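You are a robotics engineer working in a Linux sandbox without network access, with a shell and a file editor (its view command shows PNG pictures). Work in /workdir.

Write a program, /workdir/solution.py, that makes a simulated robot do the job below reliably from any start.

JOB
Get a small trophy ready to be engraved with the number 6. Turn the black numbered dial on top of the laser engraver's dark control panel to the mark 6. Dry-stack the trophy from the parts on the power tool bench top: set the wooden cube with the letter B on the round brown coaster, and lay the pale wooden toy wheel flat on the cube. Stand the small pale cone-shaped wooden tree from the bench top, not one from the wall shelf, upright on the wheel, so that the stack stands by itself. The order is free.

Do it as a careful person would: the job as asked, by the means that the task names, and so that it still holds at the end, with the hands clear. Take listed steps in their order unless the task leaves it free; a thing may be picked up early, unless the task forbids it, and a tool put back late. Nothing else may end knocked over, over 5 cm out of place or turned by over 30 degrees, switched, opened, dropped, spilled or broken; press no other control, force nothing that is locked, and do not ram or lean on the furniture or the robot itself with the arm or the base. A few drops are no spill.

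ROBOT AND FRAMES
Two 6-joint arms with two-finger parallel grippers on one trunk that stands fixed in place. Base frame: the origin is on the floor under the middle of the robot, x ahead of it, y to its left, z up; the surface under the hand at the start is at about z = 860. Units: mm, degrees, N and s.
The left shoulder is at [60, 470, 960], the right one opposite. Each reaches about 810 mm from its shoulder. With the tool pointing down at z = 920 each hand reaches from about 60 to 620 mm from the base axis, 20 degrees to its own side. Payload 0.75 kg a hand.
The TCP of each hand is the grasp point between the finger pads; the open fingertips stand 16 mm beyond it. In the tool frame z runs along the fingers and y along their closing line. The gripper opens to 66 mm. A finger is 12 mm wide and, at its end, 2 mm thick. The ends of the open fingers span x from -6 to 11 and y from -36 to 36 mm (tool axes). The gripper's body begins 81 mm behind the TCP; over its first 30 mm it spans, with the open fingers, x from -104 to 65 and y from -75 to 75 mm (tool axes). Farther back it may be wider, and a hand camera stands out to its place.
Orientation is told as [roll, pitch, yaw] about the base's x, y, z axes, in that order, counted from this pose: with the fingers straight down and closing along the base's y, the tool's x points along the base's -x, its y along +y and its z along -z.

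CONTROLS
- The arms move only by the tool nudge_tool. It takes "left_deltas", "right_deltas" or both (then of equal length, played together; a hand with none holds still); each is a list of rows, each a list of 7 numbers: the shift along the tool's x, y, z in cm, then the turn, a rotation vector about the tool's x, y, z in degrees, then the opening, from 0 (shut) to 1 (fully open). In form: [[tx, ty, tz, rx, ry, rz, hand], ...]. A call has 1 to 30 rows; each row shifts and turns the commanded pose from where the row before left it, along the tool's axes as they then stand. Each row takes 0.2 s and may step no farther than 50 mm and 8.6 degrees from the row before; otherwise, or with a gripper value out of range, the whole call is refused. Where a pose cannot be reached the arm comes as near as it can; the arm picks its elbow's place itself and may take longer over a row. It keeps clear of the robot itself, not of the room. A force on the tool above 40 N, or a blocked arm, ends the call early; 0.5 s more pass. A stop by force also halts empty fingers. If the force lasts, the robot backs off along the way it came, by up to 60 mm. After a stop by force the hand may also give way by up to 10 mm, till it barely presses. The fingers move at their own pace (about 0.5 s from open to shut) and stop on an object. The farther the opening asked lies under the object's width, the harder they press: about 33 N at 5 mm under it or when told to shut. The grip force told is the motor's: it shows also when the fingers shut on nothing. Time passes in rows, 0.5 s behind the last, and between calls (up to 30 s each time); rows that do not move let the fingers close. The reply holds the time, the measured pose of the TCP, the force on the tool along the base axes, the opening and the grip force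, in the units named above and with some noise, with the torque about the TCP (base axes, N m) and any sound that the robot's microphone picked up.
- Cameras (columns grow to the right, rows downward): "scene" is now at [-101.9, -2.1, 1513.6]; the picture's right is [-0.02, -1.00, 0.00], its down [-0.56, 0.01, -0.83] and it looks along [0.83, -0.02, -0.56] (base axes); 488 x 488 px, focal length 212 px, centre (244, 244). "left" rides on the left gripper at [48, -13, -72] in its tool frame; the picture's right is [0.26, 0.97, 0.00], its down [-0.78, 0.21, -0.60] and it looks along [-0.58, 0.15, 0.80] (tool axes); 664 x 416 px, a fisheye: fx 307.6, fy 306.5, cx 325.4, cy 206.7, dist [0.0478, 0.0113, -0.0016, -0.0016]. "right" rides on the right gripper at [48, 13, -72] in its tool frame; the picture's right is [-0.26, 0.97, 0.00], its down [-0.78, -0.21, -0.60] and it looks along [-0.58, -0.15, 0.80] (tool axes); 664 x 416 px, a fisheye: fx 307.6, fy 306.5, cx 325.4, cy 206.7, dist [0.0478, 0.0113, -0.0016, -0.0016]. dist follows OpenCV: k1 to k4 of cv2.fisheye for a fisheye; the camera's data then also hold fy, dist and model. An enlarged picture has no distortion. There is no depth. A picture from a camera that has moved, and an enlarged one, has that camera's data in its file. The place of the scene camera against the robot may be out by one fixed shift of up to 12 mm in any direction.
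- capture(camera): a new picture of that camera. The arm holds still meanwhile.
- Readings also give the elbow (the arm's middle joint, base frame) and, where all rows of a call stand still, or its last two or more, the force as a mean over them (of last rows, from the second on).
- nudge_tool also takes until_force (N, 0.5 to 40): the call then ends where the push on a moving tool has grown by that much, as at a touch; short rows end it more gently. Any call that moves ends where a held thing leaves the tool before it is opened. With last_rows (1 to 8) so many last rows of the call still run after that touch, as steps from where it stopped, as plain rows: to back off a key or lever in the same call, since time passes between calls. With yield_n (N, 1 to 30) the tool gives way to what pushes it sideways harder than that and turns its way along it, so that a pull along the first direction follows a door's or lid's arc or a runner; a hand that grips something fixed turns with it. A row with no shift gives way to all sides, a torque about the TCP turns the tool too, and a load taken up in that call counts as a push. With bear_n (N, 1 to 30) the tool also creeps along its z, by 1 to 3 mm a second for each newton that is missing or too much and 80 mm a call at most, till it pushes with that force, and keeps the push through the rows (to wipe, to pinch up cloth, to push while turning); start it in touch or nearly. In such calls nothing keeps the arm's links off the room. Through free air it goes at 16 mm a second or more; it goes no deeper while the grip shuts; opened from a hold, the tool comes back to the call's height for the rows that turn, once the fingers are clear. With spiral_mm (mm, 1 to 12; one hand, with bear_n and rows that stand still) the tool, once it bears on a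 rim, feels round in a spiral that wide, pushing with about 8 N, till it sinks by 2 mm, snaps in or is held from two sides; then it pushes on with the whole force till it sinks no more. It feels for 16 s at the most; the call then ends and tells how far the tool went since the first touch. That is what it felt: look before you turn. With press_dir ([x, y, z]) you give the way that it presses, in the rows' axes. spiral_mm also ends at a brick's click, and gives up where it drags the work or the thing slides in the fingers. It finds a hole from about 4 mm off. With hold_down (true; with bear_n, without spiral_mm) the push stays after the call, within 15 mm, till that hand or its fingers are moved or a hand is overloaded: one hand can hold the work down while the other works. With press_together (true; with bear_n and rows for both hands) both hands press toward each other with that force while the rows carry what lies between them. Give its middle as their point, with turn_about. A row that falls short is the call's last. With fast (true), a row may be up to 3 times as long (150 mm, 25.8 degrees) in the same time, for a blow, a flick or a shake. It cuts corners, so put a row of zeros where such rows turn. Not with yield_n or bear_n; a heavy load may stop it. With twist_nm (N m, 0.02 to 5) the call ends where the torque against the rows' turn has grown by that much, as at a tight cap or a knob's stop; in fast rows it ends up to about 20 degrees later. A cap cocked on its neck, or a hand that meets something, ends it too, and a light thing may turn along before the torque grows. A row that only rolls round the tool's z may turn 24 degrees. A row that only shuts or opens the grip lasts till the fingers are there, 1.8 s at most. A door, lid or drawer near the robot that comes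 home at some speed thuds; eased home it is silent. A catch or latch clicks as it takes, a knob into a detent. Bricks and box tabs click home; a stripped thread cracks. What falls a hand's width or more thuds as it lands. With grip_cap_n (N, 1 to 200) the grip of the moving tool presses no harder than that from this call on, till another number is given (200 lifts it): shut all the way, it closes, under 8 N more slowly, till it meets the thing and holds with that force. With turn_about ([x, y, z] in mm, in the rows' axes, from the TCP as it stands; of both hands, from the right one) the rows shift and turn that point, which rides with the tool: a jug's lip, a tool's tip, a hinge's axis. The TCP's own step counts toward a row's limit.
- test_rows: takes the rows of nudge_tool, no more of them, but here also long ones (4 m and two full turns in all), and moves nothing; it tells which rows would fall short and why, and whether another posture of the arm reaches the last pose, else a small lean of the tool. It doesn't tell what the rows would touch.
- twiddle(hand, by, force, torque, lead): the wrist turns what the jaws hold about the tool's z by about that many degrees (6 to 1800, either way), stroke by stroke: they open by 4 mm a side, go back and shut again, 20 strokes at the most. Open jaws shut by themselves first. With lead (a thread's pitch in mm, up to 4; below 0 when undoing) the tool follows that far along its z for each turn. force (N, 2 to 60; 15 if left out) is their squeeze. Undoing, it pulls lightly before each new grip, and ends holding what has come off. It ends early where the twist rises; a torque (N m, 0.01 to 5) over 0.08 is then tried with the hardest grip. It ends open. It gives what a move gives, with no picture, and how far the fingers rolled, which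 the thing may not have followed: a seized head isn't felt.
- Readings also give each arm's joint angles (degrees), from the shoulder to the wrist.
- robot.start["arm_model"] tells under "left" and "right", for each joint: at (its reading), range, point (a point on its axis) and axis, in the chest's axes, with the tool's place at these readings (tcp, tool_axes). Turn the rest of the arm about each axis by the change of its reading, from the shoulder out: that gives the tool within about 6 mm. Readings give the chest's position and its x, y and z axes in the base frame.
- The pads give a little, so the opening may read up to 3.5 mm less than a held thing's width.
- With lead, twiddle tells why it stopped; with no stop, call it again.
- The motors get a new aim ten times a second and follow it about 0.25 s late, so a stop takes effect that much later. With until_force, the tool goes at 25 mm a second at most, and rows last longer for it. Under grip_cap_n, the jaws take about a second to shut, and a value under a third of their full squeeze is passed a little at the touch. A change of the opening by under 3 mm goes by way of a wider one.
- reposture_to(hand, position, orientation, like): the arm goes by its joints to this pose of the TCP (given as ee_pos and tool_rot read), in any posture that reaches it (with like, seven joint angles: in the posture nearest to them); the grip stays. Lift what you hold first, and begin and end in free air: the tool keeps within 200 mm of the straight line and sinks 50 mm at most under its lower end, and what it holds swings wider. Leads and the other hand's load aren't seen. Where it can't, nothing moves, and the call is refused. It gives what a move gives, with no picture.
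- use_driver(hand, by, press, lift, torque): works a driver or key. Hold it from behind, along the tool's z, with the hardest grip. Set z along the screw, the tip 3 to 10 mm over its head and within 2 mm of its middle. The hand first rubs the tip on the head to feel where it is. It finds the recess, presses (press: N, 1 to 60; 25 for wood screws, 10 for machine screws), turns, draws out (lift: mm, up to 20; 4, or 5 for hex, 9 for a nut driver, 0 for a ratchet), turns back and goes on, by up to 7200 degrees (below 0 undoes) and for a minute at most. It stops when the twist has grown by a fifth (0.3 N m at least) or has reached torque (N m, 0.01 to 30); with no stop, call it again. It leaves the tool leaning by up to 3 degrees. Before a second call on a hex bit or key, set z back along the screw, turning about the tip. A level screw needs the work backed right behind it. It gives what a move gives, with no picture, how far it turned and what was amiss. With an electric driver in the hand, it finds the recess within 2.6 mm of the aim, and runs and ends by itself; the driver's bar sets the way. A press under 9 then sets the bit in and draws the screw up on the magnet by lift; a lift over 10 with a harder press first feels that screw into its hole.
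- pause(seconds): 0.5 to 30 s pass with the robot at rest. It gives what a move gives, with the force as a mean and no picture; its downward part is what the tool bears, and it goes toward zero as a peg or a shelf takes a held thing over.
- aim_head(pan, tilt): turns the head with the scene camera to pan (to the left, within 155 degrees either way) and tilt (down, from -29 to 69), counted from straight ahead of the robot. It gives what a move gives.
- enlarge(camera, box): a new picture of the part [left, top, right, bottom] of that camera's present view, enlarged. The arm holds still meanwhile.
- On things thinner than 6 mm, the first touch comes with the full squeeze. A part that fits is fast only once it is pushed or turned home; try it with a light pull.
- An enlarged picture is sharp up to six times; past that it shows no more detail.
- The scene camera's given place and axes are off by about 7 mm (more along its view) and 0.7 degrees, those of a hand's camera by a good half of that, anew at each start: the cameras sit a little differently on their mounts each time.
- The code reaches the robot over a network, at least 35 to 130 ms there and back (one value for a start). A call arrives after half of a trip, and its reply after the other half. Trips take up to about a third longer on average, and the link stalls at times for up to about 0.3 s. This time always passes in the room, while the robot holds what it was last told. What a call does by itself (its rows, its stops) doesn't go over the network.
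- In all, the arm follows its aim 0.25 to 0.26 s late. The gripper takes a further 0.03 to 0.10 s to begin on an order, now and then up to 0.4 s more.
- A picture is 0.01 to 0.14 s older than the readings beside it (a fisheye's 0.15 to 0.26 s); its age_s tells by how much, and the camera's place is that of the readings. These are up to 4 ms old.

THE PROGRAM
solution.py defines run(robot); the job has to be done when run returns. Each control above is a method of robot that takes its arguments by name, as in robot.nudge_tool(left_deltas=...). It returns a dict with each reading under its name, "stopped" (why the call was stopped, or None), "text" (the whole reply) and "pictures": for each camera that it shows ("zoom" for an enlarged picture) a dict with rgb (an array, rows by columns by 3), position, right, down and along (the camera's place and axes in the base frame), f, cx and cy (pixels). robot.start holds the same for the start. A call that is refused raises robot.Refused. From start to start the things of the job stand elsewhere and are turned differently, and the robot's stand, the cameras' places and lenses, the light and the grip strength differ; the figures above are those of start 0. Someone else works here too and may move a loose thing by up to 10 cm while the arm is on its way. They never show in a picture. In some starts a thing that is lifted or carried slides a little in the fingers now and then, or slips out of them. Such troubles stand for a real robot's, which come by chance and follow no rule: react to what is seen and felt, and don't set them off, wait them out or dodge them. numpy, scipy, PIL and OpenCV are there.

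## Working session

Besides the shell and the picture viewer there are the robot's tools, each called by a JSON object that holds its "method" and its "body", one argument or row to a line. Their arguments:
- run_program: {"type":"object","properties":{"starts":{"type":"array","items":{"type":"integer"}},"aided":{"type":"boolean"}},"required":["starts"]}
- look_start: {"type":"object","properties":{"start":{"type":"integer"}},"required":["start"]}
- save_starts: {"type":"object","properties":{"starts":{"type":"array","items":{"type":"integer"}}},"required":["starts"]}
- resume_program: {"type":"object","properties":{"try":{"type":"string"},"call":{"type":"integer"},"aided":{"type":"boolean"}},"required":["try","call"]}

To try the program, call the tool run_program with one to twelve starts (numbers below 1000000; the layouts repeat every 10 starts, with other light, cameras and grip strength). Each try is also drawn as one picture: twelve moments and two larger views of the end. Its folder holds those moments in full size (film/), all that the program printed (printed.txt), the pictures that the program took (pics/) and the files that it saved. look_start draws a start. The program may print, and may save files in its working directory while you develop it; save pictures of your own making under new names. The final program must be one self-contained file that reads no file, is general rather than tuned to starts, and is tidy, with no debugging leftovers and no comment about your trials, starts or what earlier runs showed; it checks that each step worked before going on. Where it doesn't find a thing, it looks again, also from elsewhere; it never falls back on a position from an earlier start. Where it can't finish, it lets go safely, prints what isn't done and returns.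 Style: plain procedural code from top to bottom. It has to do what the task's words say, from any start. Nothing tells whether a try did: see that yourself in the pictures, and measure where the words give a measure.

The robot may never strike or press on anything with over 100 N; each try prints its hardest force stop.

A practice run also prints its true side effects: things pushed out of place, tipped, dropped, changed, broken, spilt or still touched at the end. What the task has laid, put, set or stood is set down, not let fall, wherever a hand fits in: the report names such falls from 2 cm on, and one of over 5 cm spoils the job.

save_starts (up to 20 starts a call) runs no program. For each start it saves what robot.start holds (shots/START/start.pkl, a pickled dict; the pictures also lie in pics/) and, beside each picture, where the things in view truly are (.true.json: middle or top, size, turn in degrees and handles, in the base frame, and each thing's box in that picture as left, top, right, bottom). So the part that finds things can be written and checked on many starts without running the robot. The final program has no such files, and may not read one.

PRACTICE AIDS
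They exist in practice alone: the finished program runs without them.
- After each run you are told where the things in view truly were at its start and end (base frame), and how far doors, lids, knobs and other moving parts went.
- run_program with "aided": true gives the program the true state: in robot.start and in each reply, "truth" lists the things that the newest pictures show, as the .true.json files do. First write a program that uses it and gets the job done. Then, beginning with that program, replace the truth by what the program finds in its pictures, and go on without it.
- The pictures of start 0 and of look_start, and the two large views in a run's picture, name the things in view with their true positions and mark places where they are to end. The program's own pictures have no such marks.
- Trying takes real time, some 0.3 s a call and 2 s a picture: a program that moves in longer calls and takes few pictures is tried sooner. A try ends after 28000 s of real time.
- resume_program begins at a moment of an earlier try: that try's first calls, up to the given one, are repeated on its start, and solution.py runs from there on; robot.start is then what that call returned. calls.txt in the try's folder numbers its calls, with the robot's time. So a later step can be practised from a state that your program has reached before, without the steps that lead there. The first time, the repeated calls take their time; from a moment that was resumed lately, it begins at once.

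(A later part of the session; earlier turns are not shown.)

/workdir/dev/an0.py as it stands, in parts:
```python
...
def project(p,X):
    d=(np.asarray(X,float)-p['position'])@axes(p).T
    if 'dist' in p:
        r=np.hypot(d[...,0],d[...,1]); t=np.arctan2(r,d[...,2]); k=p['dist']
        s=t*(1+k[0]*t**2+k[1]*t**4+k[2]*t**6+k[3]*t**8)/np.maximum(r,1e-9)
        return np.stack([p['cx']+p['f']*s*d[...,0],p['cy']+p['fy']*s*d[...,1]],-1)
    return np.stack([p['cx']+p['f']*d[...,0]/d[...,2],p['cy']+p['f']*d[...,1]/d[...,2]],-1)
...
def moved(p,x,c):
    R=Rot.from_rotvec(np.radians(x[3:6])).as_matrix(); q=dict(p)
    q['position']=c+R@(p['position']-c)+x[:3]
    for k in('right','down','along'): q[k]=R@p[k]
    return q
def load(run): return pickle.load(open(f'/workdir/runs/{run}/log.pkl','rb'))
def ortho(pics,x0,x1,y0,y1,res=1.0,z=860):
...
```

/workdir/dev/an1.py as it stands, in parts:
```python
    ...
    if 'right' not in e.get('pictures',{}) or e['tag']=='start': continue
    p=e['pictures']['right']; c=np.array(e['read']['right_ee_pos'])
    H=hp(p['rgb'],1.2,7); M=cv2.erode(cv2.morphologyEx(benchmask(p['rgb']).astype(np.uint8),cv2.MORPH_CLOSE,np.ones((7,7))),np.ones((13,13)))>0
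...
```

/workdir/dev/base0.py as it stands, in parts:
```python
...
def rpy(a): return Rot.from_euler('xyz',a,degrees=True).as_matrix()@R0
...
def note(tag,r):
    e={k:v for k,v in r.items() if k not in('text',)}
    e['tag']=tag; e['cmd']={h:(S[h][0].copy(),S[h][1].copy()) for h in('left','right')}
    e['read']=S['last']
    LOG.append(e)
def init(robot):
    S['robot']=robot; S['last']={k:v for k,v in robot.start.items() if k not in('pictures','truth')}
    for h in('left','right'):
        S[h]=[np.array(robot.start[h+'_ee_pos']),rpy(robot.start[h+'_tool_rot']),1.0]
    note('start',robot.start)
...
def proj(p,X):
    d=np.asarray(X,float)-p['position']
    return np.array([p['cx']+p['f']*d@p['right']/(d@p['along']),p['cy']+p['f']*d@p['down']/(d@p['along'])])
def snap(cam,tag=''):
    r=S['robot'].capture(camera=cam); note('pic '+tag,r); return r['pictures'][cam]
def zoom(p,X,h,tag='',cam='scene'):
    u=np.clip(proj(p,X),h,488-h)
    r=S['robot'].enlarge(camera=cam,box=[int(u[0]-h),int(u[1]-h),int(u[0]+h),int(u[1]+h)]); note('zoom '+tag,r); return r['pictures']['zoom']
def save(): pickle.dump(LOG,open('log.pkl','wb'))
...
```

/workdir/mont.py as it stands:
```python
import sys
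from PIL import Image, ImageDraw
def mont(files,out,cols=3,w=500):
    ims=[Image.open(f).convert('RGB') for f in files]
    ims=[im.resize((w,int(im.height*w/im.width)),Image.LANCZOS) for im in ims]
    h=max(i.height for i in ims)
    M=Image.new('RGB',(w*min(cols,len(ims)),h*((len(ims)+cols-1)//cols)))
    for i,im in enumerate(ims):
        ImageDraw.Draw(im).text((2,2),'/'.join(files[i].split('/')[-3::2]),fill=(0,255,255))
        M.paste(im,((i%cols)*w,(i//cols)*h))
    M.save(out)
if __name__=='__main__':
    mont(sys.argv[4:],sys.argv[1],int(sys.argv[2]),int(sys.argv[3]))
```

```bash
cd /workdir
cat > dev/e3.py <<'EOF'
def run(robot):
    init(robot)
    tr={t['name']:np.array(t['centre']) for t in robot.start['truth']}
    robot.aim_head(pan=0,tilt=42)
    p=snap('scene')
    uv=np.array([proj(p,[x,y,860]) for x,y in[(250,330),(250,-330),(820,0)]])
    lo,hi=uv.min(0),uv.max(0); h=(hi[1]-lo[1])/2
    for u in np.linspace(lo[0]+h*.5,hi[0]-h*.5,3):
        v=(lo[1]+hi[1])/2
        r=robot.enlarge(camera='scene',box=[int(u-h),int(v-h),int(u-h)+int(2*h),int(v-h)+int(2*h)]); note('zoom tile',r)
    for n in ['laser engraver numeral dial','letter block','toy wheel','turned tree','coaster']:
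        zoom(p,tr[n],36 if 'dial' in n else 30,n)
    save()
EOF
cat dev/base0.py dev/e3.py > solution.py
```

```text
(no output)
```

{"method": "run_program", "body": {
  "starts": [0,11,12,13,14,15,16,17,18,19,2,7],
  "aided": true
}}

```text
start 0: the program ran to its end; ended at 2 s after 10 calls; force stops 0; side effects: none; picture: runs/005_start0/film.png
truly, at the start (base frame, mm): laser engraver numeral dial middle [560.0, 130.0, 1064.0], turned to 90.0 degrees (shut 0.0, open 270.0); letter block middle [371.0, 67.0, 880.0], turned -112.0 degrees; coaster middle [451.0, -79.0, 867.0], turned -107.0 degrees; toy wheel middle [350.0, -100.0, 867.0], turned 90.0 degrees; turned tree middle [380.0, -220.0, 911.0], turned 90.0 degrees; laser engraver lid middle [546.0, 400.0, 1041.0], turned to -0.0 degrees (shut 0.0, open 92.0); battery pack release button middle [385.0, -395.0, 882.0], turned to -0.0 degrees (shut 0.0, open 12.0); battery pack middle [440.0, -400.0, 886.0], turned -95.0 degrees; battery pack middle [468.0, -580.0, 897.0], turned -139.0 degrees; laser engraver mode dial middle [386.0, 130.0, 960.0], turned to -0.0 degrees (shut 0.0, open 90.0); cordless drill middle [580.0, -610.0, 897.0], turned -83.0 degrees; cordless drill trigger middle [588.0, -613.0, 897.0], slid to -0.0 (shut 0.0, open 8.0)
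truly, at the end (base frame, mm): laser engraver numeral dial middle [560.0, 130.0, 1064.0], turned to 90.0 degrees (shut 0.0, open 270.0); letter block middle [371.0, 67.0, 880.0], turned -112.0 degrees; coaster middle [451.0, -79.0, 867.0], turned -107.0 degrees; toy wheel middle [350.0, -100.0, 867.0], turned 90.0 degrees; turned tree middle [380.0, -220.0, 911.0], turned 90.0 degrees; laser engraver lid middle [546.0, 400.0, 1041.0], turned to -0.0 degrees (shut 0.0, open 92.0); battery pack release button middle [385.0, -395.0, 882.0], turned to -0.0 degrees (shut 0.0, open 12.0); battery pack middle [440.0, -400.0, 886.0], turned -95.0 degrees; battery pack middle [468.0, -580.0, 897.0], turned -139.0 degrees; laser engraver mode dial middle [386.0, 130.0, 960.0], turned to -0.0 degrees (shut 0.0, open 90.0); cordless drill middle [580.0, -610.0, 897.0], turned -83.0 degrees; cordless drill trigger middle [588.0, -613.0, 897.0], slid to -0.0 (shut 0.0, open 8.0)
truly, parts that move: laser engraver numeral dial turns from 0 (shut) to 270 (open) degrees: 90 at the start, 90 to 90 on the way, 90 at the end; laser engraver lid turns from 0 (shut) to 92 (open) degrees: -0 at the start, -0 to -0 on the way, -0 at the end; battery pack release button turns from 0 (shut) to 12 (open) degrees: -0 at the start, -0 to -0 on the way, -0 at the end; laser engraver mode dial turns from 0 (shut) to 90 (open) degrees: -0 at the start, -0 to -0 on the way, -0 at the end; cordless drill trigger slides from 0 (shut) to 8 (open) mm: -0 at the start, -0 to -0 on the way, -0 at the end; laser engraver start button slides from 0 (shut) to 4 (open) mm: -0 at the start, -0 to -0 on the way, -0 at the end; laser engraver stop button slides from 0 (shut) to 4 (open) mm: -0 at the start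, -0 to -0 on the way, -0 at the end

start 11: the program ran to its end; ended at 2 s after 10 calls; force stops 0; side effects: none; picture: runs/005_start11/film.png
truly, at the start (base frame, mm): laser engraver numeral dial middle [560.0, 180.0, 1064.0], turned to 90.0 degrees (shut 0.0, open 270.0); letter block middle [309.0, 55.0, 880.0], turned -25.0 degrees; coaster middle [458.0, -7.0, 867.0], turned -18.0 degrees; toy wheel middle [350.0, -50.0, 867.0], turned 90.0 degrees; turned tree middle [380.0, -170.0, 911.0], turned 90.0 degrees; laser engraver lid middle [546.0, 450.0, 1041.0], turned to -0.0 degrees (shut 0.0, open 92.0); battery pack release button middle [385.0, -345.0, 882.0], turned to -0.0 degrees (shut 0.0, open 12.0); battery pack middle [468.0, -530.0, 897.0], turned -139.0 degrees; laser engraver start button middle [450.0, 200.0, 1054.0], slid to -0.0 (shut 0.0, open 4.0); battery pack middle [440.0, -350.0, 886.0], turned -95.0 degrees; laser engraver stop button middle [450.0, 160.0, 1054.0], slid to -0.0 (shut 0.0, open 4.0); laser engraver mode dial middle [386.0, 180.0, 960.0], turned to -0.0 degrees (shut 0.0, open 90.0); cordless drill trigger middle [588.0, -563.0, 897.0], slid to -0.0 (shut 0.0, open 8.0); cordless drill middle [580.0, -560.0, 897.0], turned -83.0 degrees
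truly, at the end (base frame, mm): laser engraver numeral dial middle [560.0, 180.0, 1064.0], turned to 90.0 degrees (shut 0.0, open 270.0); letter block middle [309.0, 55.0, 880.0], turned -25.0 degrees; coaster middle [458.0, -7.0, 867.0], turned -18.0 degrees; toy wheel middle [350.0, -50.0, 867.0], turned 90.0 degrees; turned tree middle [380.0, -170.0, 911.0], turned 90.0 degrees; laser engraver lid middle [546.0, 450.0, 1041.0], turned to -0.0 degrees (shut 0.0, open 92.0); battery pack release button middle [385.0, -345.0, 882.0], turned to -0.0 degrees (shut 0.0, open 12.0); battery pack middle [468.0, -530.0, 897.0], turned -139.0 degrees; laser engraver start button middle [450.0, 200.0, 1054.0], slid to -0.0 (shut 0.0, open 4.0); battery pack middle [440.0, -350.0, 886.0], turned -95.0 degrees; laser engraver stop button middle [450.0, 160.0, 1054.0], slid to -0.0 (shut 0.0, open 4.0); laser engraver mode dial middle [386.0, 180.0, 960.0], turned to -0.0 degrees (shut 0.0, open 90.0); cordless drill trigger middle [588.0, -563.0, 897.0], slid to -0.0 (shut 0.0, open 8.0); cordless drill middle [580.0, -560.0, 897.0], turned -83.0 degrees
truly, parts that move: laser engraver numeral dial turns from 0 (shut) to 270 (open) degrees: 90 at the start, 90 to 90 on the way, 90 at the end; laser engraver lid turns from 0 (shut) to 92 (open) degrees: -0 at the start, -0 to -0 on the way, -0 at the end; battery pack release button turns from 0 (shut) to 12 (open) degrees: -0 at the start, -0 to -0 on the way, -0 at the end; laser engraver start button slides from 0 (shut) to 4 (open) mm: -0 at the start, -0 to -0 on the way, -0 at the end; laser engraver stop button slides from 0 (shut) to 4 (open) mm: -0 at the start, -0 to -0 on the way, -0 at the end; laser engraver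 mode dial turns from 0 (shut) to 90 (open) degrees: -0 at the start, -0 to -0 on the way, -0 at the end; cordless drill trigger slides from 0 (shut) to 8 (open) mm: -0 at the start, -0 to -0 on the way, -0 at the end

start 12: the program ran to its end; ended at 2 s after 10 calls; force stops 0; side effects: none; picture: runs/005_start12/film.png
truly, at the start (base frame, mm): laser engraver numeral dial middle [660.0, 230.0, 1064.0], turned to 90.0 degrees (shut 0.0, open 270.0); letter block middle [546.0, 132.0, 880.0], turned -118.0 degrees; coaster middle [627.0, -125.0, 867.0], turned -100.0 degrees; toy wheel middle [450.0, 0.0, 867.0], turned 90.0 degrees; turned tree middle [480.0, -120.0, 911.0], turned 90.0 degrees; laser engraver mode dial middle [486.0, 230.0, 960.0], turned to -0.0 degrees (shut 0.0, open 90.0); laser engraver lid middle [646.0, 500.0, 1041.0], turned to -0.0 degrees (shut 0.0, open 92.0); battery pack middle [568.0, -480.0, 897.0], turned -139.0 degrees; laser engraver stop button middle [550.0, 210.0, 1054.0], slid to -0.0 (shut 0.0, open 4.0); battery pack middle [540.0, -300.0, 886.0], turned -95.0 degrees
truly, at the end (base frame, mm): laser engraver numeral dial middle [660.0, 230.0, 1064.0], turned to 90.0 degrees (shut 0.0, open 270.0); letter block middle [546.0, 132.0, 880.0], turned -118.0 degrees; coaster middle [627.0, -125.0, 867.0], turned -100.0 degrees; toy wheel middle [450.0, 0.0, 867.0], turned 90.0 degrees; turned tree middle [480.0, -120.0, 911.0], turned 90.0 degrees; laser engraver mode dial middle [486.0, 230.0, 960.0], turned to -0.0 degrees (shut 0.0, open 90.0); laser engraver lid middle [646.0, 500.0, 1041.0], turned to -0.0 degrees (shut 0.0, open 92.0); battery pack middle [568.0, -480.0, 897.0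], turned -139.0 degrees; laser engraver stop button middle [550.0, 210.0, 1054.0], slid to -0.0 (shut 0.0, open 4.0); battery pack middle [540.0, -300.0, 886.0], turned -95.0 degrees
truly, parts that move: laser engraver numeral dial turns from 0 (shut) to 270 (open) degrees: 90 at the start, 90 to 90 on the way, 90 at the end; laser engraver mode dial turns from 0 (shut) to 90 (open) degrees: -0 at the start, -0 to -0 on the way, -0 at the end; laser engraver lid turns from 0 (shut) to 92 (open) degrees: -0 at the start, -0 to -0 on the way, -0 at the end; laser engraver stop button slides from 0 (shut) to 4 (open) mm: -0 at the start, -0 to -0 on the way, -0 at the end; laser engraver start button slides from 0 (shut) to 4 (open) mm: -0 at the start, -0 to -0 on the way, -0 at the end; battery pack release button turns from 0 (shut) to 12 (open) degrees: -0 at the start, -0 to -0 on the way, -0 at the end

start 13: the program ran to its end; ended at 2 s after 10 calls; force stops 0; side effects: none; picture: runs/005_start13/film.png
truly, at the start (base frame, mm): laser engraver numeral dial middle [560.0, 130.0, 1064.0], turned to 90.0 degrees (shut 0.0, open 270.0); letter block middle [351.0, 130.0, 880.0], turned 132.0 degrees; coaster middle [526.0, -150.0, 867.0], turned 45.0 degrees; toy wheel middle [350.0, -100.0, 867.0], turned 90.0 degrees; turned tree middle [380.0, -220.0, 911.0], turned 90.0 degrees; laser engraver lid middle [546.0, 400.0, 1041.0], turned to -0.0 degrees (shut 0.0, open 92.0); battery pack release button middle [385.0, -395.0, 882.0], turned to -0.0 degrees (shut 0.0, open 12.0); battery pack middle [440.0, -400.0, 886.0], turned -95.0 degrees; battery pack middle [468.0, -580.0, 897.0], turned -139.0 degrees; laser engraver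 start button middle [450.0, 150.0, 1054.0], slid to -0.0 (shut 0.0, open 4.0); laser engraver mode dial middle [386.0, 130.0, 960.0], turned to -0.0 degrees (shut 0.0, open 90.0); laser engraver stop button middle [450.0, 110.0, 1054.0], slid to -0.0 (shut 0.0, open 4.0); cordless drill middle [580.0, -610.0, 897.0], turned -83.0 degrees; cordless drill trigger middle [588.0, -613.0, 897.0], slid to -0.0 (shut 0.0, open 8.0)
truly, at the end (base frame, mm): laser engraver numeral dial middle [560.0, 130.0, 1064.0], turned to 90.0 degrees (shut 0.0, open 270.0); letter block middle [351.0, 130.0, 880.0], turned 132.0 degrees; coaster middle [526.0, -150.0, 867.0], turned 45.0 degrees; toy wheel middle [350.0, -100.0, 867.0], turned 90.0 degrees; turned tree middle [380.0, -220.0, 911.0], turned 90.0 degrees; laser engraver lid middle [546.0, 400.0, 1041.0], turned to -0.0 degrees (shut 0.0, open 92.0); battery pack release button middle [385.0, -395.0, 882.0], turned to -0.0 degrees (shut 0.0, open 12.0); battery pack middle [440.0, -400.0, 886.0], turned -95.0 degrees; battery pack middle [468.0, -580.0, 897.0], turned -139.0 degrees; laser engraver start button middle [450.0, 150.0, 1054.0], slid to -0.0 (shut 0.0, open 4.0); laser engraver mode dial middle [386.0, 130.0, 960.0], turned to -0.0 degrees (shut 0.0, open 90.0); laser engraver stop button middle [450.0, 110.0, 1054.0], slid to -0.0 (shut 0.0, open 4.0); cordless drill middle [580.0, -610.0, 897.0], turned -83.0 degrees; cordless drill trigger middle [588.0, -613.0, 897.0], slid to -0.0 (shut 0.0, open 8.0)
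truly, parts that move: laser engraver numeral dial turns from 0 (shut) to 270 (open) degrees: 90 at the start, 90 to 90 on the way, 90 at the end; laser engraver lid turns from 0 (shut) to 92 (open) degrees: -0 at the start, -0 to -0 on the way, -0 at the end; battery pack release button turns from 0 (shut) to 12 (open) degrees: -0 at the start, -0 to -0 on the way, -0 at the end; laser engraver start button slides from 0 (shut) to 4 (open) mm: -0 at the start, -0 to -0 on the way, -0 at the end; laser engraver mode dial turns from 0 (shut) to 90 (open) degrees: -0 at the start, -0 to -0 on the way, -0 at the end; laser engraver stop button slides from 0 (shut) to 4 (open) mm: -0 at the start, -0 to -0 on the way, -0 at the end; cordless drill trigger slides from 0 (shut) to 8 (open) mm: -0 at the start, -0 to -0 on the way, -0 at the end

start 14: the program ran to its end; ended at 2 s after 10 calls; force stops 0; side effects: none; picture: runs/005_start14/film.png
truly, at the start (base frame, mm): laser engraver numeral dial middle [560.0, 330.0, 1064.0], turned to 90.0 degrees (shut 0.0, open 270.0); letter block middle [338.0, 176.0, 880.0], turned 130.0 degrees; coaster middle [630.0, 153.0, 867.0], turned -180.0 degrees; toy wheel middle [350.0, 100.0, 867.0], turned 90.0 degrees; turned tree middle [380.0, -20.0, 911.0], turned 90.0 degrees; laser engraver mode dial middle [386.0, 330.0, 960.0], turned to -0.0 degrees (shut 0.0, open 90.0); laser engraver lid middle [546.0, 600.0, 1041.0], turned to -0.0 degrees (shut 0.0, open 92.0); battery pack release button middle [473.0, -435.0, 897.0], turned to -0.0 degrees (shut 0.0, open 12.0); battery pack middle [468.0, -380.0, 897.0], turned -139.0 degrees; cordless drill trigger middle [588.0, -413.0, 897.0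], slid to -0.0 (shut 0.0, open 8.0); battery pack release button middle [385.0, -195.0, 882.0], turned to -0.0 degrees (shut 0.0, open 12.0); battery pack middle [468.0, -730.0, 897.0], turned -167.0 degrees; cordless drill middle [580.0, -410.0, 897.0], turned -83.0 degrees; battery pack middle [440.0, -200.0, 886.0], turned -95.0 degrees; cordless drill chuck middle [640.0, -518.0, 897.0], turned to 0.0 degrees (shut 0.0, open 360.0)
truly, at the end (base frame, mm): laser engraver numeral dial middle [560.0, 330.0, 1064.0], turned to 90.0 degrees (shut 0.0, open 270.0); letter block middle [338.0, 176.0, 880.0], turned 130.0 degrees; coaster middle [630.0, 153.0, 867.0], turned -180.0 degrees; toy wheel middle [350.0, 100.0, 867.0], turned 90.0 degrees; turned tree middle [380.0, -20.0, 911.0], turned 90.0 degrees; laser engraver start button middle [450.0, 350.0, 1054.0], slid to -0.0 (shut 0.0, open 4.0); laser engraver stop button middle [450.0, 310.0, 1054.0], slid to -0.0 (shut 0.0, open 4.0); laser engraver mode dial middle [386.0, 330.0, 960.0], turned to -0.0 degrees (shut 0.0, open 90.0); laser engraver lid middle [546.0, 600.0, 1041.0], turned to -0.0 degrees (shut 0.0, open 92.0); battery pack release button middle [473.0, -435.0, 897.0], turned to -0.0 degrees (shut 0.0, open 12.0); battery pack middle [468.0, -380.0, 897.0], turned -139.0 degrees; cordless drill trigger middle [588.0, -413.0, 897.0], slid to -0.0 (shut 0.0, open 8.0); battery pack release button middle [385.0, -195.0, 882.0], turned to -0.0 degrees (shut 0.0, open 12.0); battery pack middle [468.0, -730.0, 897.0], turned -167.0 degrees; cordless drill middle [580.0, -410.0, 897.0], turned -83.0 degrees; battery pack middle [440.0, -200.0, 886.0], turned -95.0 degrees
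truly, parts that move: laser engraver numeral dial turns from 0 (shut) to 270 (open) degrees: 90 at the start, 90 to 90 on the way, 90 at the end; laser engraver mode dial turns from 0 (shut) to 90 (open) degrees: -0 at the start, -0 to -0 on the way, -0 at the end; laser engraver lid turns from 0 (shut) to 92 (open) degrees: -0 at the start, -0 to -0 on the way, -0 at the end; battery pack release button turns from 0 (shut) to 12 (open) degrees: -0 at the start, -0 to -0 on the way, -0 at the end; cordless drill trigger slides from 0 (shut) to 8 (open) mm: -0 at the start, -0 to -0 on the way, -0 at the end; battery pack release button turns from 0 (shut) to 12 (open) degrees: -0 at the start, -0 to -0 on the way, -0 at the end; cordless drill chuck turns from 0 (shut) to 360 (open) degrees: 0 at the start, 0 to 0 on the way, 0 at the end; laser engraver start button slides from 0 (shut) to 4 (open) mm: -0 at the start, -0 to -0 on the way, -0 at the end

start 15: the program ran to its end; ended at 2 s after 10 calls; force stops 0; side effects: none; picture: runs/005_start15/film.png
truly, at the start (base frame, mm): laser engraver numeral dial middle [610.0, 180.0, 1064.0], turned to 90.0 degrees (shut 0.0, open 270.0); letter block middle [373.0, 42.0, 880.0], turned -67.0 degrees; coaster middle [587.0, -51.0, 867.0], turned 155.0 degrees; toy wheel middle [400.0, -50.0, 867.0], turned 90.0 degrees; turned tree middle [430.0, -170.0, 911.0], turned 90.0 degrees; laser engraver lid middle [596.0, 450.0, 1041.0], turned to -0.0 degrees (shut 0.0, open 92.0); battery pack middle [518.0, -530.0, 897.0], turned -139.0 degrees; battery pack middle [490.0, -350.0, 886.0], turned -95.0 degrees; laser engraver mode dial middle [436.0, 180.0, 960.0], turned to -0.0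 degrees (shut 0.0, open 90.0); cordless drill trigger middle [638.0, -563.0, 897.0], slid to -0.0 (shut 0.0, open 8.0); cordless drill middle [630.0, -560.0, 897.0], turned -83.0 degrees
truly, at the end (base frame, mm): laser engraver numeral dial middle [610.0, 180.0, 1064.0], turned to 90.0 degrees (shut 0.0, open 270.0); letter block middle [373.0, 42.0, 880.0], turned -67.0 degrees; coaster middle [587.0, -51.0, 867.0], turned 155.0 degrees; toy wheel middle [400.0, -50.0, 867.0], turned 90.0 degrees; turned tree middle [430.0, -170.0, 911.0], turned 90.0 degrees; laser engraver lid middle [596.0, 450.0, 1041.0], turned to -0.0 degrees (shut 0.0, open 92.0); battery pack middle [518.0, -530.0, 897.0], turned -139.0 degrees; battery pack middle [490.0, -350.0, 886.0], turned -95.0 degrees; laser engraver mode dial middle [436.0, 180.0, 960.0], turned to -0.0 degrees (shut 0.0, open 90.0); cordless drill trigger middle [638.0, -563.0, 897.0], slid to -0.0 (shut 0.0, open 8.0); cordless drill middle [630.0, -560.0, 897.0], turned -83.0 degrees
truly, parts that move: laser engraver numeral dial turns from 0 (shut) to 270 (open) degrees: 90 at the start, 90 to 90 on the way, 90 at the end; laser engraver lid turns from 0 (shut) to 92 (open) degrees: -0 at the start, -0 to -0 on the way, -0 at the end; laser engraver mode dial turns from 0 (shut) to 90 (open) degrees: -0 at the start, -0 to -0 on the way, -0 at the end; cordless drill trigger slides from 0 (shut) to 8 (open) mm: -0 at the start, -0 to -0 on the way, -0 at the end; laser engraver start button slides from 0 (shut) to 4 (open) mm: -0 at the start, -0 to -0 on the way, -0 at the end; laser engraver stop button slides from 0 (shut) to 4 (open) mm: -0 at the start, -0 to -0 on the way, -0 at the end; battery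 pack release button turns from 0 (shut) to 12 (open) degrees: -0 at the start, -0 to -0 on the way, -0 at the end

start 16: the program ran to its end; ended at 2 s after 10 calls; force stops 0; side effects: none; picture: runs/005_start16/film.png
truly, at the start (base frame, mm): laser engraver numeral dial middle [610.0, 180.0, 1064.0], turned to 90.0 degrees (shut 0.0, open 270.0); letter block middle [336.0, 74.0, 880.0], turned -90.0 degrees; coaster middle [524.0, 6.0, 867.0], turned 80.0 degrees; toy wheel middle [400.0, -50.0, 867.0], turned 90.0 degrees; turned tree middle [430.0, -170.0, 911.0], turned 90.0 degrees; laser engraver lid middle [596.0, 450.0, 1041.0], turned to -0.0 degrees (shut 0.0, open 92.0); battery pack release button middle [435.0, -345.0, 882.0], turned to -0.0 degrees (shut 0.0, open 12.0); battery pack middle [518.0, -530.0, 897.0], turned -139.0 degrees; laser engraver start button middle [500.0, 200.0, 1054.0], slid to -0.0 (shut 0.0, open 4.0); battery pack middle [490.0, -350.0, 886.0], turned -95.0 degrees; laser engraver mode dial middle [436.0, 180.0, 960.0], turned to -0.0 degrees (shut 0.0, open 90.0); cordless drill trigger middle [638.0, -563.0, 897.0], slid to -0.0 (shut 0.0, open 8.0); cordless drill middle [630.0, -560.0, 897.0], turned -83.0 degrees
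truly, at the end (base frame, mm): laser engraver numeral dial middle [610.0, 180.0, 1064.0], turned to 90.0 degrees (shut 0.0, open 270.0); letter block middle [336.0, 74.0, 880.0], turned -90.0 degrees; coaster middle [524.0, 6.0, 867.0], turned 80.0 degrees; toy wheel middle [400.0, -50.0, 867.0], turned 90.0 degrees; turned tree middle [430.0, -170.0, 911.0], turned 90.0 degrees; laser engraver lid middle [596.0, 450.0, 1041.0], turned to -0.0 degrees (shut 0.0, open 92.0); battery pack release button middle [435.0, -345.0, 882.0], turned to -0.0 degrees (shut 0.0, open 12.0); battery pack middle [518.0, -530.0, 897.0], turned -139.0 degrees; laser engraver start button middle [500.0, 200.0, 1054.0], slid to -0.0 (shut 0.0, open 4.0); battery pack middle [490.0, -350.0, 886.0], turned -95.0 degrees; laser engraver mode dial middle [436.0, 180.0, 960.0], turned to -0.0 degrees (shut 0.0, open 90.0); cordless drill trigger middle [638.0, -563.0, 897.0], slid to -0.0 (shut 0.0, open 8.0); cordless drill middle [630.0, -560.0, 897.0], turned -83.0 degrees
truly, parts that move: laser engraver numeral dial turns from 0 (shut) to 270 (open) degrees: 90 at the start, 90 to 90 on the way, 90 at the end; laser engraver lid turns from 0 (shut) to 92 (open) degrees: -0 at the start, -0 to -0 on the way, -0 at the end; battery pack release button turns from 0 (shut) to 12 (open) degrees: -0 at the start, -0 to -0 on the way, -0 at the end; laser engraver start button slides from 0 (shut) to 4 (open) mm: -0 at the start, -0 to -0 on the way, -0 at the end; laser engraver mode dial turns from 0 (shut) to 90 (open) degrees: -0 at the start, -0 to -0 on the way, -0 at the end; cordless drill trigger slides from 0 (shut) to 8 (open) mm: -0 at the start, -0 to -0 on the way, -0 at the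 end; laser engraver stop button slides from 0 (shut) to 4 (open) mm: -0 at the start, -0 to -0 on the way, -0 at the end

start 17: the program ran to its end; ended at 2 s after 10 calls; force stops 0; side effects: none; picture: runs/005_start17/film.png
truly, at the start (base frame, mm): laser engraver numeral dial middle [560.0, 230.0, 1064.0], turned to 90.0 degrees (shut 0.0, open 270.0); letter block middle [326.0, 206.0, 880.0], turned -58.0 degrees; coaster middle [490.0, 63.0, 867.0], turned -90.0 degrees; toy wheel middle [350.0, 0.0, 867.0], turned 90.0 degrees; turned tree middle [380.0, -120.0, 911.0], turned 90.0 degrees; laser engraver lid middle [546.0, 500.0, 1041.0], turned to -0.0 degrees (shut 0.0, open 92.0); laser engraver start button middle [450.0, 250.0, 1054.0], slid to -0.0 (shut 0.0, open 4.0); battery pack middle [468.0, -480.0, 897.0], turned -139.0 degrees; laser engraver stop button middle [450.0, 210.0, 1054.0], slid to -0.0 (shut 0.0, open 4.0); laser engraver mode dial middle [386.0, 230.0, 960.0], turned to -0.0 degrees (shut 0.0, open 90.0); battery pack release button middle [385.0, -295.0, 882.0], turned to -0.0 degrees (shut 0.0, open 12.0); battery pack middle [440.0, -300.0, 886.0], turned -95.0 degrees; cordless drill trigger middle [588.0, -513.0, 897.0], slid to -0.0 (shut 0.0, open 8.0); cordless drill middle [580.0, -510.0, 897.0], turned -83.0 degrees
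truly, at the end (base frame, mm): laser engraver numeral dial middle [560.0, 230.0, 1064.0], turned to 90.0 degrees (shut 0.0, open 270.0); letter block middle [326.0, 206.0, 880.0], turned -58.0 degrees; coaster middle [490.0, 63.0, 867.0], turned -90.0 degrees; toy wheel middle [350.0, 0.0, 867.0], turned 90.0 degrees; turned tree middle [380.0, -120.0, 911.0], turned 90.0 degrees; laser engraver lid middle [546.0, 500.0, 1041.0], turned to -0.0 degrees (shut 0.0, open 92.0); laser engraver start button middle [450.0, 250.0, 1054.0], slid to -0.0 (shut 0.0, open 4.0); battery pack middle [468.0, -480.0, 897.0], turned -139.0 degrees; laser engraver stop button middle [450.0, 210.0, 1054.0], slid to -0.0 (shut 0.0, open 4.0); laser engraver mode dial middle [386.0, 230.0, 960.0], turned to -0.0 degrees (shut 0.0, open 90.0); battery pack release button middle [385.0, -295.0, 882.0], turned to -0.0 degrees (shut 0.0, open 12.0); battery pack middle [440.0, -300.0, 886.0], turned -95.0 degrees; cordless drill trigger middle [588.0, -513.0, 897.0], slid to -0.0 (shut 0.0, open 8.0); cordless drill middle [580.0, -510.0, 897.0], turned -83.0 degrees
truly, parts that move: laser engraver numeral dial turns from 0 (shut) to 270 (open) degrees: 90 at the start, 90 to 90 on the way, 90 at the end; laser engraver lid turns from 0 (shut) to 92 (open) degrees: -0 at the start, -0 to -0 on the way, -0 at the end; laser engraver start button slides from 0 (shut) to 4 (open) mm: -0 at the start, -0 to -0 on the way, -0 at the end; laser engraver stop button slides from 0 (shut) to 4 (open) mm: -0 at the start, -0 to -0 on the way, -0 at the end; laser engraver mode dial turns from 0 (shut) to 90 (open) degrees: -0 at the start, -0 to -0 on the way, -0 at the end; battery pack release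 button turns from 0 (shut) to 12 (open) degrees: -0 at the start, -0 to -0 on the way, -0 at the end; cordless drill trigger slides from 0 (shut) to 8 (open) mm: -0 at the start, -0 to -0 on the way, -0 at the end

start 18: the program ran to its end; ended at 2 s after 10 calls; force stops 0; side effects: none; picture: runs/005_start18/film.png
truly, at the start (base frame, mm): laser engraver numeral dial middle [560.0, 230.0, 1064.0], turned to 90.0 degrees (shut 0.0, open 270.0); letter block middle [380.0, 91.0, 880.0], turned 129.0 degrees; coaster middle [511.0, 39.0, 867.0], turned -142.0 degrees; toy wheel middle [350.0, 0.0, 867.0], turned 90.0 degrees; turned tree middle [380.0, -120.0, 911.0], turned 90.0 degrees; laser engraver lid middle [546.0, 500.0, 1041.0], turned to -0.0 degrees (shut 0.0, open 92.0); laser engraver start button middle [450.0, 250.0, 1054.0], slid to -0.0 (shut 0.0, open 4.0); battery pack middle [468.0, -480.0, 897.0], turned -139.0 degrees; laser engraver stop button middle [450.0, 210.0, 1054.0], slid to -0.0 (shut 0.0, open 4.0); laser engraver mode dial middle [386.0, 230.0, 960.0], turned to -0.0 degrees (shut 0.0, open 90.0); battery pack release button middle [385.0, -295.0, 882.0], turned to -0.0 degrees (shut 0.0, open 12.0); battery pack middle [440.0, -300.0, 886.0], turned -95.0 degrees; cordless drill trigger middle [588.0, -513.0, 897.0], slid to -0.0 (shut 0.0, open 8.0); cordless drill middle [580.0, -510.0, 897.0], turned -83.0 degrees
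truly, at the end (base frame, mm): laser engraver numeral dial middle [560.0, 230.0, 1064.0], turned to 90.0 degrees (shut 0.0, open 270.0); letter block middle [380.0, 91.0, 880.0], turned 129.0 degrees; coaster middle [511.0, 39.0, 867.0], turned -142.0 degrees; toy wheel middle [350.0, 0.0, 867.0], turned 90.0 degrees; turned tree middle [380.0, -120.0, 911.0], turned 90.0 degrees; laser engraver lid middle [546.0, 500.0, 1041.0], turned to -0.0 degrees (shut 0.0, open 92.0); laser engraver start button middle [450.0, 250.0, 1054.0], slid to -0.0 (shut 0.0, open 4.0); battery pack middle [468.0, -480.0, 897.0], turned -139.0 degrees; laser engraver stop button middle [450.0, 210.0, 1054.0], slid to -0.0 (shut 0.0, open 4.0); laser engraver mode dial middle [386.0, 230.0, 960.0], turned to -0.0 degrees (shut 0.0, open 90.0); battery pack release button middle [385.0, -295.0, 882.0], turned to -0.0 degrees (shut 0.0, open 12.0); battery pack middle [440.0, -300.0, 886.0], turned -95.0 degrees; cordless drill trigger middle [588.0, -513.0, 897.0], slid to -0.0 (shut 0.0, open 8.0); cordless drill middle [580.0, -510.0, 897.0], turned -83.0 degrees
truly, parts that move: laser engraver numeral dial turns from 0 (shut) to 270 (open) degrees: 90 at the start, 90 to 90 on the way, 90 at the end; laser engraver lid turns from 0 (shut) to 92 (open) degrees: -0 at the start, -0 to -0 on the way, -0 at the end; laser engraver start button slides from 0 (shut) to 4 (open) mm: -0 at the start, -0 to -0 on the way, -0 at the end; laser engraver stop button slides from 0 (shut) to 4 (open) mm: -0 at the start, -0 to -0 on the way, -0 at the end; laser engraver mode dial turns from 0 (shut) to 90 (open) degrees: -0 at the start, -0 to -0 on the way, -0 at the end; battery pack release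 button turns from 0 (shut) to 12 (open) degrees: -0 at the start, -0 to -0 on the way, -0 at the end; cordless drill trigger slides from 0 (shut) to 8 (open) mm: -0 at the start, -0 to -0 on the way, -0 at the end

start 19: the program ran to its end; ended at 2 s after 10 calls; force stops 0; side effects: none; picture: runs/005_start19/film.png
truly, at the start (base frame, mm): laser engraver numeral dial middle [560.0, 230.0, 1064.0], turned to 90.0 degrees (shut 0.0, open 270.0); letter block middle [316.0, 92.0, 880.0], turned 83.0 degrees; coaster middle [493.0, 28.0, 867.0], turned -73.0 degrees; toy wheel middle [350.0, 0.0, 867.0], turned 90.0 degrees; turned tree middle [380.0, -120.0, 911.0], turned 90.0 degrees; laser engraver lid middle [546.0, 500.0, 1041.0], turned to -0.0 degrees (shut 0.0, open 92.0); laser engraver start button middle [450.0, 250.0, 1054.0], slid to -0.0 (shut 0.0, open 4.0); battery pack middle [468.0, -480.0, 897.0], turned -139.0 degrees; laser engraver stop button middle [450.0, 210.0, 1054.0], slid to -0.0 (shut 0.0, open 4.0); laser engraver mode dial middle [386.0, 230.0, 960.0], turned to -0.0 degrees (shut 0.0, open 90.0); battery pack release button middle [385.0, -295.0, 882.0], turned to -0.0 degrees (shut 0.0, open 12.0); battery pack middle [440.0, -300.0, 886.0], turned -95.0 degrees; cordless drill trigger middle [588.0, -513.0, 897.0], slid to -0.0 (shut 0.0, open 8.0); cordless drill middle [580.0, -510.0, 897.0], turned -83.0 degrees
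truly, at the end (base frame, mm): laser engraver numeral dial middle [560.0, 230.0, 1064.0], turned to 90.0 degrees (shut 0.0, open 270.0); letter block middle [316.0, 92.0, 880.0], turned 83.0 degrees; coaster middle [493.0, 28.0, 867.0], turned -73.0 degrees; toy wheel middle [350.0, 0.0, 867.0], turned 90.0 degrees; turned tree middle [380.0, -120.0, 911.0], turned 90.0 degrees; laser engraver lid middle [546.0, 500.0, 1041.0], turned to -0.0 degrees (shut 0.0, open 92.0); laser engraver start button middle [450.0, 250.0, 1054.0], slid to -0.0 (shut 0.0, open 4.0); battery pack middle [468.0, -480.0, 897.0], turned -139.0 degrees; laser engraver stop button middle [450.0, 210.0, 1054.0], slid to -0.0 (shut 0.0, open 4.0); laser engraver mode dial middle [386.0, 230.0, 960.0], turned to -0.0 degrees (shut 0.0, open 90.0); battery pack release button middle [385.0, -295.0, 882.0], turned to -0.0 degrees (shut 0.0, open 12.0); battery pack middle [440.0, -300.0, 886.0], turned -95.0 degrees; cordless drill trigger middle [588.0, -513.0, 897.0], slid to -0.0 (shut 0.0, open 8.0); cordless drill middle [580.0, -510.0, 897.0], turned -83.0 degrees
truly, parts that move: laser engraver numeral dial turns from 0 (shut) to 270 (open) degrees: 90 at the start, 90 to 90 on the way, 90 at the end; laser engraver lid turns from 0 (shut) to 92 (open) degrees: -0 at the start, -0 to -0 on the way, -0 at the end; laser engraver start button slides from 0 (shut) to 4 (open) mm: -0 at the start, -0 to -0 on the way, -0 at the end; laser engraver stop button slides from 0 (shut) to 4 (open) mm: -0 at the start, -0 to -0 on the way, -0 at the end; laser engraver mode dial turns from 0 (shut) to 90 (open) degrees: -0 at the start, -0 to -0 on the way, -0 at the end; battery pack release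 button turns from 0 (shut) to 12 (open) degrees: -0 at the start, -0 to -0 on the way, -0 at the end; cordless drill trigger slides from 0 (shut) to 8 (open) mm: -0 at the start, -0 to -0 on the way, -0 at the end

start 2: the program ran to its end; ended at 2 s after 10 calls; force stops 0; side effects: none; picture: runs/005_start2/film.png
truly, at the start (base frame, mm): laser engraver numeral dial middle [660.0, 230.0, 1064.0], turned to 90.0 degrees (shut 0.0, open 270.0); letter block middle [546.0, 132.0, 880.0], turned -118.0 degrees; coaster middle [627.0, -125.0, 867.0], turned -100.0 degrees; toy wheel middle [450.0, 0.0, 867.0], turned 90.0 degrees; turned tree middle [480.0, -120.0, 911.0], turned 90.0 degrees; laser engraver mode dial middle [486.0, 230.0, 960.0], turned to -0.0 degrees (shut 0.0, open 90.0); laser engraver lid middle [646.0, 500.0, 1041.0], turned to -0.0 degrees (shut 0.0, open 92.0); battery pack middle [568.0, -480.0, 897.0], turned -139.0 degrees; battery pack release button middle [485.0, -295.0, 882.0], turned to -0.0 degrees (shut 0.0, open 12.0); laser engraver stop button middle [550.0, 210.0, 1054.0], slid to -0.0 (shut 0.0, open 4.0); battery pack middle [540.0, -300.0, 886.0], turned -95.0 degrees
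truly, at the end (base frame, mm): laser engraver numeral dial middle [660.0, 230.0, 1064.0], turned to 90.0 degrees (shut 0.0, open 270.0); letter block middle [546.0, 132.0, 880.0], turned -118.0 degrees; coaster middle [627.0, -125.0, 867.0], turned -100.0 degrees; toy wheel middle [450.0, 0.0, 867.0], turned 90.0 degrees; turned tree middle [480.0, -120.0, 911.0], turned 90.0 degrees; laser engraver mode dial middle [486.0, 230.0, 960.0], turned to -0.0 degrees (shut 0.0, open 90.0); laser engraver lid middle [646.0, 500.0, 1041.0], turned to -0.0 degrees (shut 0.0, open 92.0); battery pack middle [568.0, -480.0, 897.0], turned -139.0 degrees; battery pack release button middle [485.0, -295.0, 882.0], turned to -0.0 degrees (shut 0.0, open 12.0); laser engraver stop button middle [550.0, 210.0, 1054.0], slid to -0.0 (shut 0.0, open 4.0); battery pack middle [540.0, -300.0, 886.0], turned -95.0 degrees
truly, parts that move: laser engraver numeral dial turns from 0 (shut) to 270 (open) degrees: 90 at the start, 90 to 90 on the way, 90 at the end; laser engraver mode dial turns from 0 (shut) to 90 (open) degrees: -0 at the start, -0 to -0 on the way, -0 at the end; laser engraver lid turns from 0 (shut) to 92 (open) degrees: -0 at the start, -0 to -0 on the way, -0 at the end; battery pack release button turns from 0 (shut) to 12 (open) degrees: -0 at the start, -0 to -0 on the way, -0 at the end; laser engraver stop button slides from 0 (shut) to 4 (open) mm: -0 at the start, -0 to -0 on the way, -0 at the end; laser engraver start button slides from 0 (shut) to 4 (open) mm: -0 at the start, -0 to -0 on the way, -0 at the end

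start 7: the program ran to its end; ended at 2 s after 10 calls; force stops 0; side effects: none; picture: runs/005_start7/film.png
truly, at the start (base frame, mm): laser engraver numeral dial middle [560.0, 230.0, 1064.0], turned to 90.0 degrees (shut 0.0, open 270.0); letter block middle [326.0, 206.0, 880.0], turned -58.0 degrees; coaster middle [490.0, 63.0, 867.0], turned -90.0 degrees; toy wheel middle [350.0, 0.0, 867.0], turned 90.0 degrees; turned tree middle [380.0, -120.0, 911.0], turned 90.0 degrees; laser engraver lid middle [546.0, 500.0, 1041.0], turned to -0.0 degrees (shut 0.0, open 92.0); laser engraver start button middle [450.0, 250.0, 1054.0], slid to -0.0 (shut 0.0, open 4.0); battery pack middle [468.0, -480.0, 897.0], turned -139.0 degrees; laser engraver mode dial middle [386.0, 230.0, 960.0], turned to -0.0 degrees (shut 0.0, open 90.0); battery pack release button middle [385.0, -295.0, 882.0], turned to -0.0 degrees (shut 0.0, open 12.0); battery pack middle [440.0, -300.0, 886.0], turned -95.0 degrees; cordless drill trigger middle [588.0, -513.0, 897.0], slid to -0.0 (shut 0.0, open 8.0); cordless drill middle [580.0, -510.0, 897.0], turned -83.0 degrees
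truly, at the end (base frame, mm): laser engraver numeral dial middle [560.0, 230.0, 1064.0], turned to 90.0 degrees (shut 0.0, open 270.0); letter block middle [326.0, 206.0, 880.0], turned -58.0 degrees; coaster middle [490.0, 63.0, 867.0], turned -90.0 degrees; toy wheel middle [350.0, 0.0, 867.0], turned 90.0 degrees; turned tree middle [380.0, -120.0, 911.0], turned 90.0 degrees; laser engraver lid middle [546.0, 500.0, 1041.0], turned to -0.0 degrees (shut 0.0, open 92.0); battery pack middle [468.0, -480.0, 897.0], turned -139.0 degrees; laser engraver mode dial middle [386.0, 230.0, 960.0], turned to -0.0 degrees (shut 0.0, open 90.0); battery pack release button middle [385.0, -295.0, 882.0], turned to -0.0 degrees (shut 0.0, open 12.0); battery pack middle [440.0, -300.0, 886.0], turned -95.0 degrees; cordless drill trigger middle [588.0, -513.0, 897.0], slid to -0.0 (shut 0.0, open 8.0); cordless drill middle [580.0, -510.0, 897.0], turned -83.0 degrees
truly, parts that move: laser engraver numeral dial turns from 0 (shut) to 270 (open) degrees: 90 at the start, 90 to 90 on the way, 90 at the end; laser engraver lid turns from 0 (shut) to 92 (open) degrees: -0 at the start, -0 to -0 on the way, -0 at the end; laser engraver start button slides from 0 (shut) to 4 (open) mm: -0 at the start, -0 to -0 on the way, -0 at the end; laser engraver mode dial turns from 0 (shut) to 90 (open) degrees: -0 at the start, -0 to -0 on the way, -0 at the end; battery pack release button turns from 0 (shut) to 12 (open) degrees: -0 at the start, -0 to -0 on the way, -0 at the end; cordless drill trigger slides from 0 (shut) to 8 (open) mm: -0 at the start, -0 to -0 on the way, -0 at the end; laser engraver stop button slides from 0 (shut) to 4 (open) mm: -0 at the start, -0 to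 -0 on the way, -0 at the end
```

```bash
cd /workdir/dev
cat > an3.py <<'EOF'
from an0 import *
rows=[]
for s in [0,12,14,16]:
    L=load(f'005_start{s}'); tr={t['name']:np.array(t['centre']) for t in L[0]['truth']}
    p=[e for e in L if 'numeral' in e['tag']][0]['pictures']['zoom']; d=tr['laser engraver numeral dial']
    rows.append(ortho([p],d[0]-170,d[0]+190,d[1]-70,d[1]+70,0.4,1050))
cv2.imwrite('/workdir/pics/a.png',np.hstack(rows)[...,::-1])
EOF
python3 an3.py
```

```text
(no output)
```

View /workdir/pics/a.png

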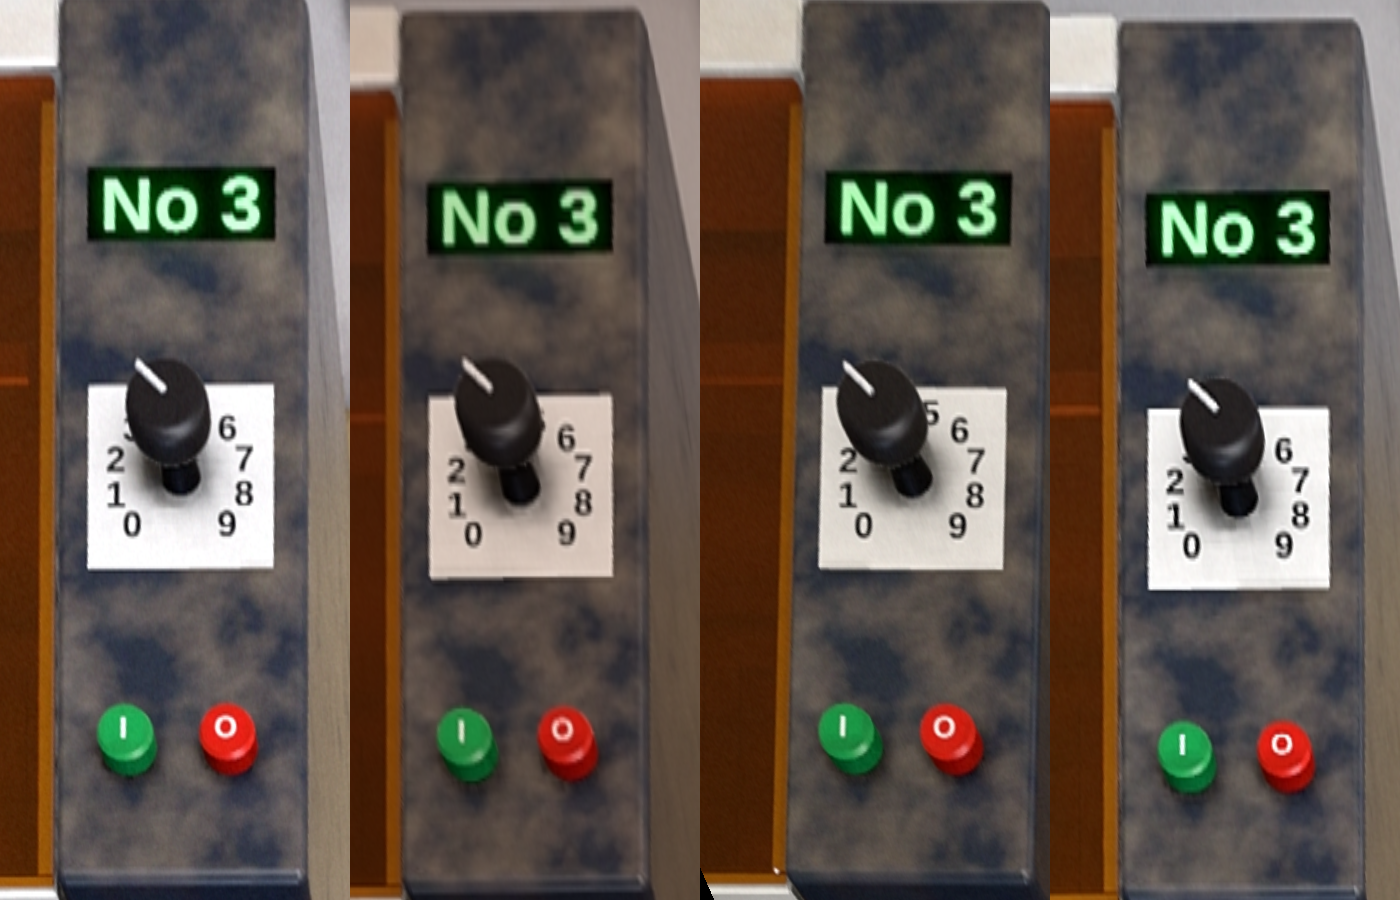

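```bash
cd /workdir/dev; cat > an4.py <<'EOF'
from an0 import *
# resample part pictures on a vertical plane through the axis (side silhouettes) or horizontal plane
def plane_img(p,o,eu,ev,us,vs):
    U,V=np.meshgrid(us,vs); P=o+U[...,None]*eu+V[...,None]*ev
    uv=project(p,P).astype(np.float32)-.5
    return cv2.remap(p['rgb'],uv[...,0],uv[...,1],cv2.INTER_CUBIC)
def grid(im,us,vs,step=10):
    im=im.copy()
    for i,u in enumerate(us):
        if abs(u/step-round(u/step))<1e-6: im[::4,i]=(255,0,0); cv2.putText(im,str(int(round(u))),(i+2,12),0,.4,(0,0,255))
    for i,v in enumerate(vs):
        if abs(v/step-round(v/step))<1e-6: im[i,::4]=(255,0,0); cv2.putText(im,str(int(round(v))),(2,i-2),0,.4,(0,0,255))
    return im
out=[]
L=load('004_start1'); Z=[e for e in L if e['tag']=='zoom grip']
for e,pl in((Z[0],'y'),(Z[2],'x')):
    from base0 import rpy
    p=e['pictures']['zoom']; o=np.array(e['read']['right_ee_pos']); R=rpy(e['read']['right_tool_rot'])
    p=moved(p,[5,-3,0,0,0,0],o)
    us=np.arange(40,-240,-.4); vs=np.arange(-120,100,.4)
    out.append(grid(plane_img(p,o,R[:,2],R[:,0] if pl=='y' else R[:,1],us,vs),us,vs,20))
cv2.imwrite('/workdir/pics/a.png',np.hstack(out)[...,::-1])
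EOF
python3 an4.py
```

```text
(no output)
```

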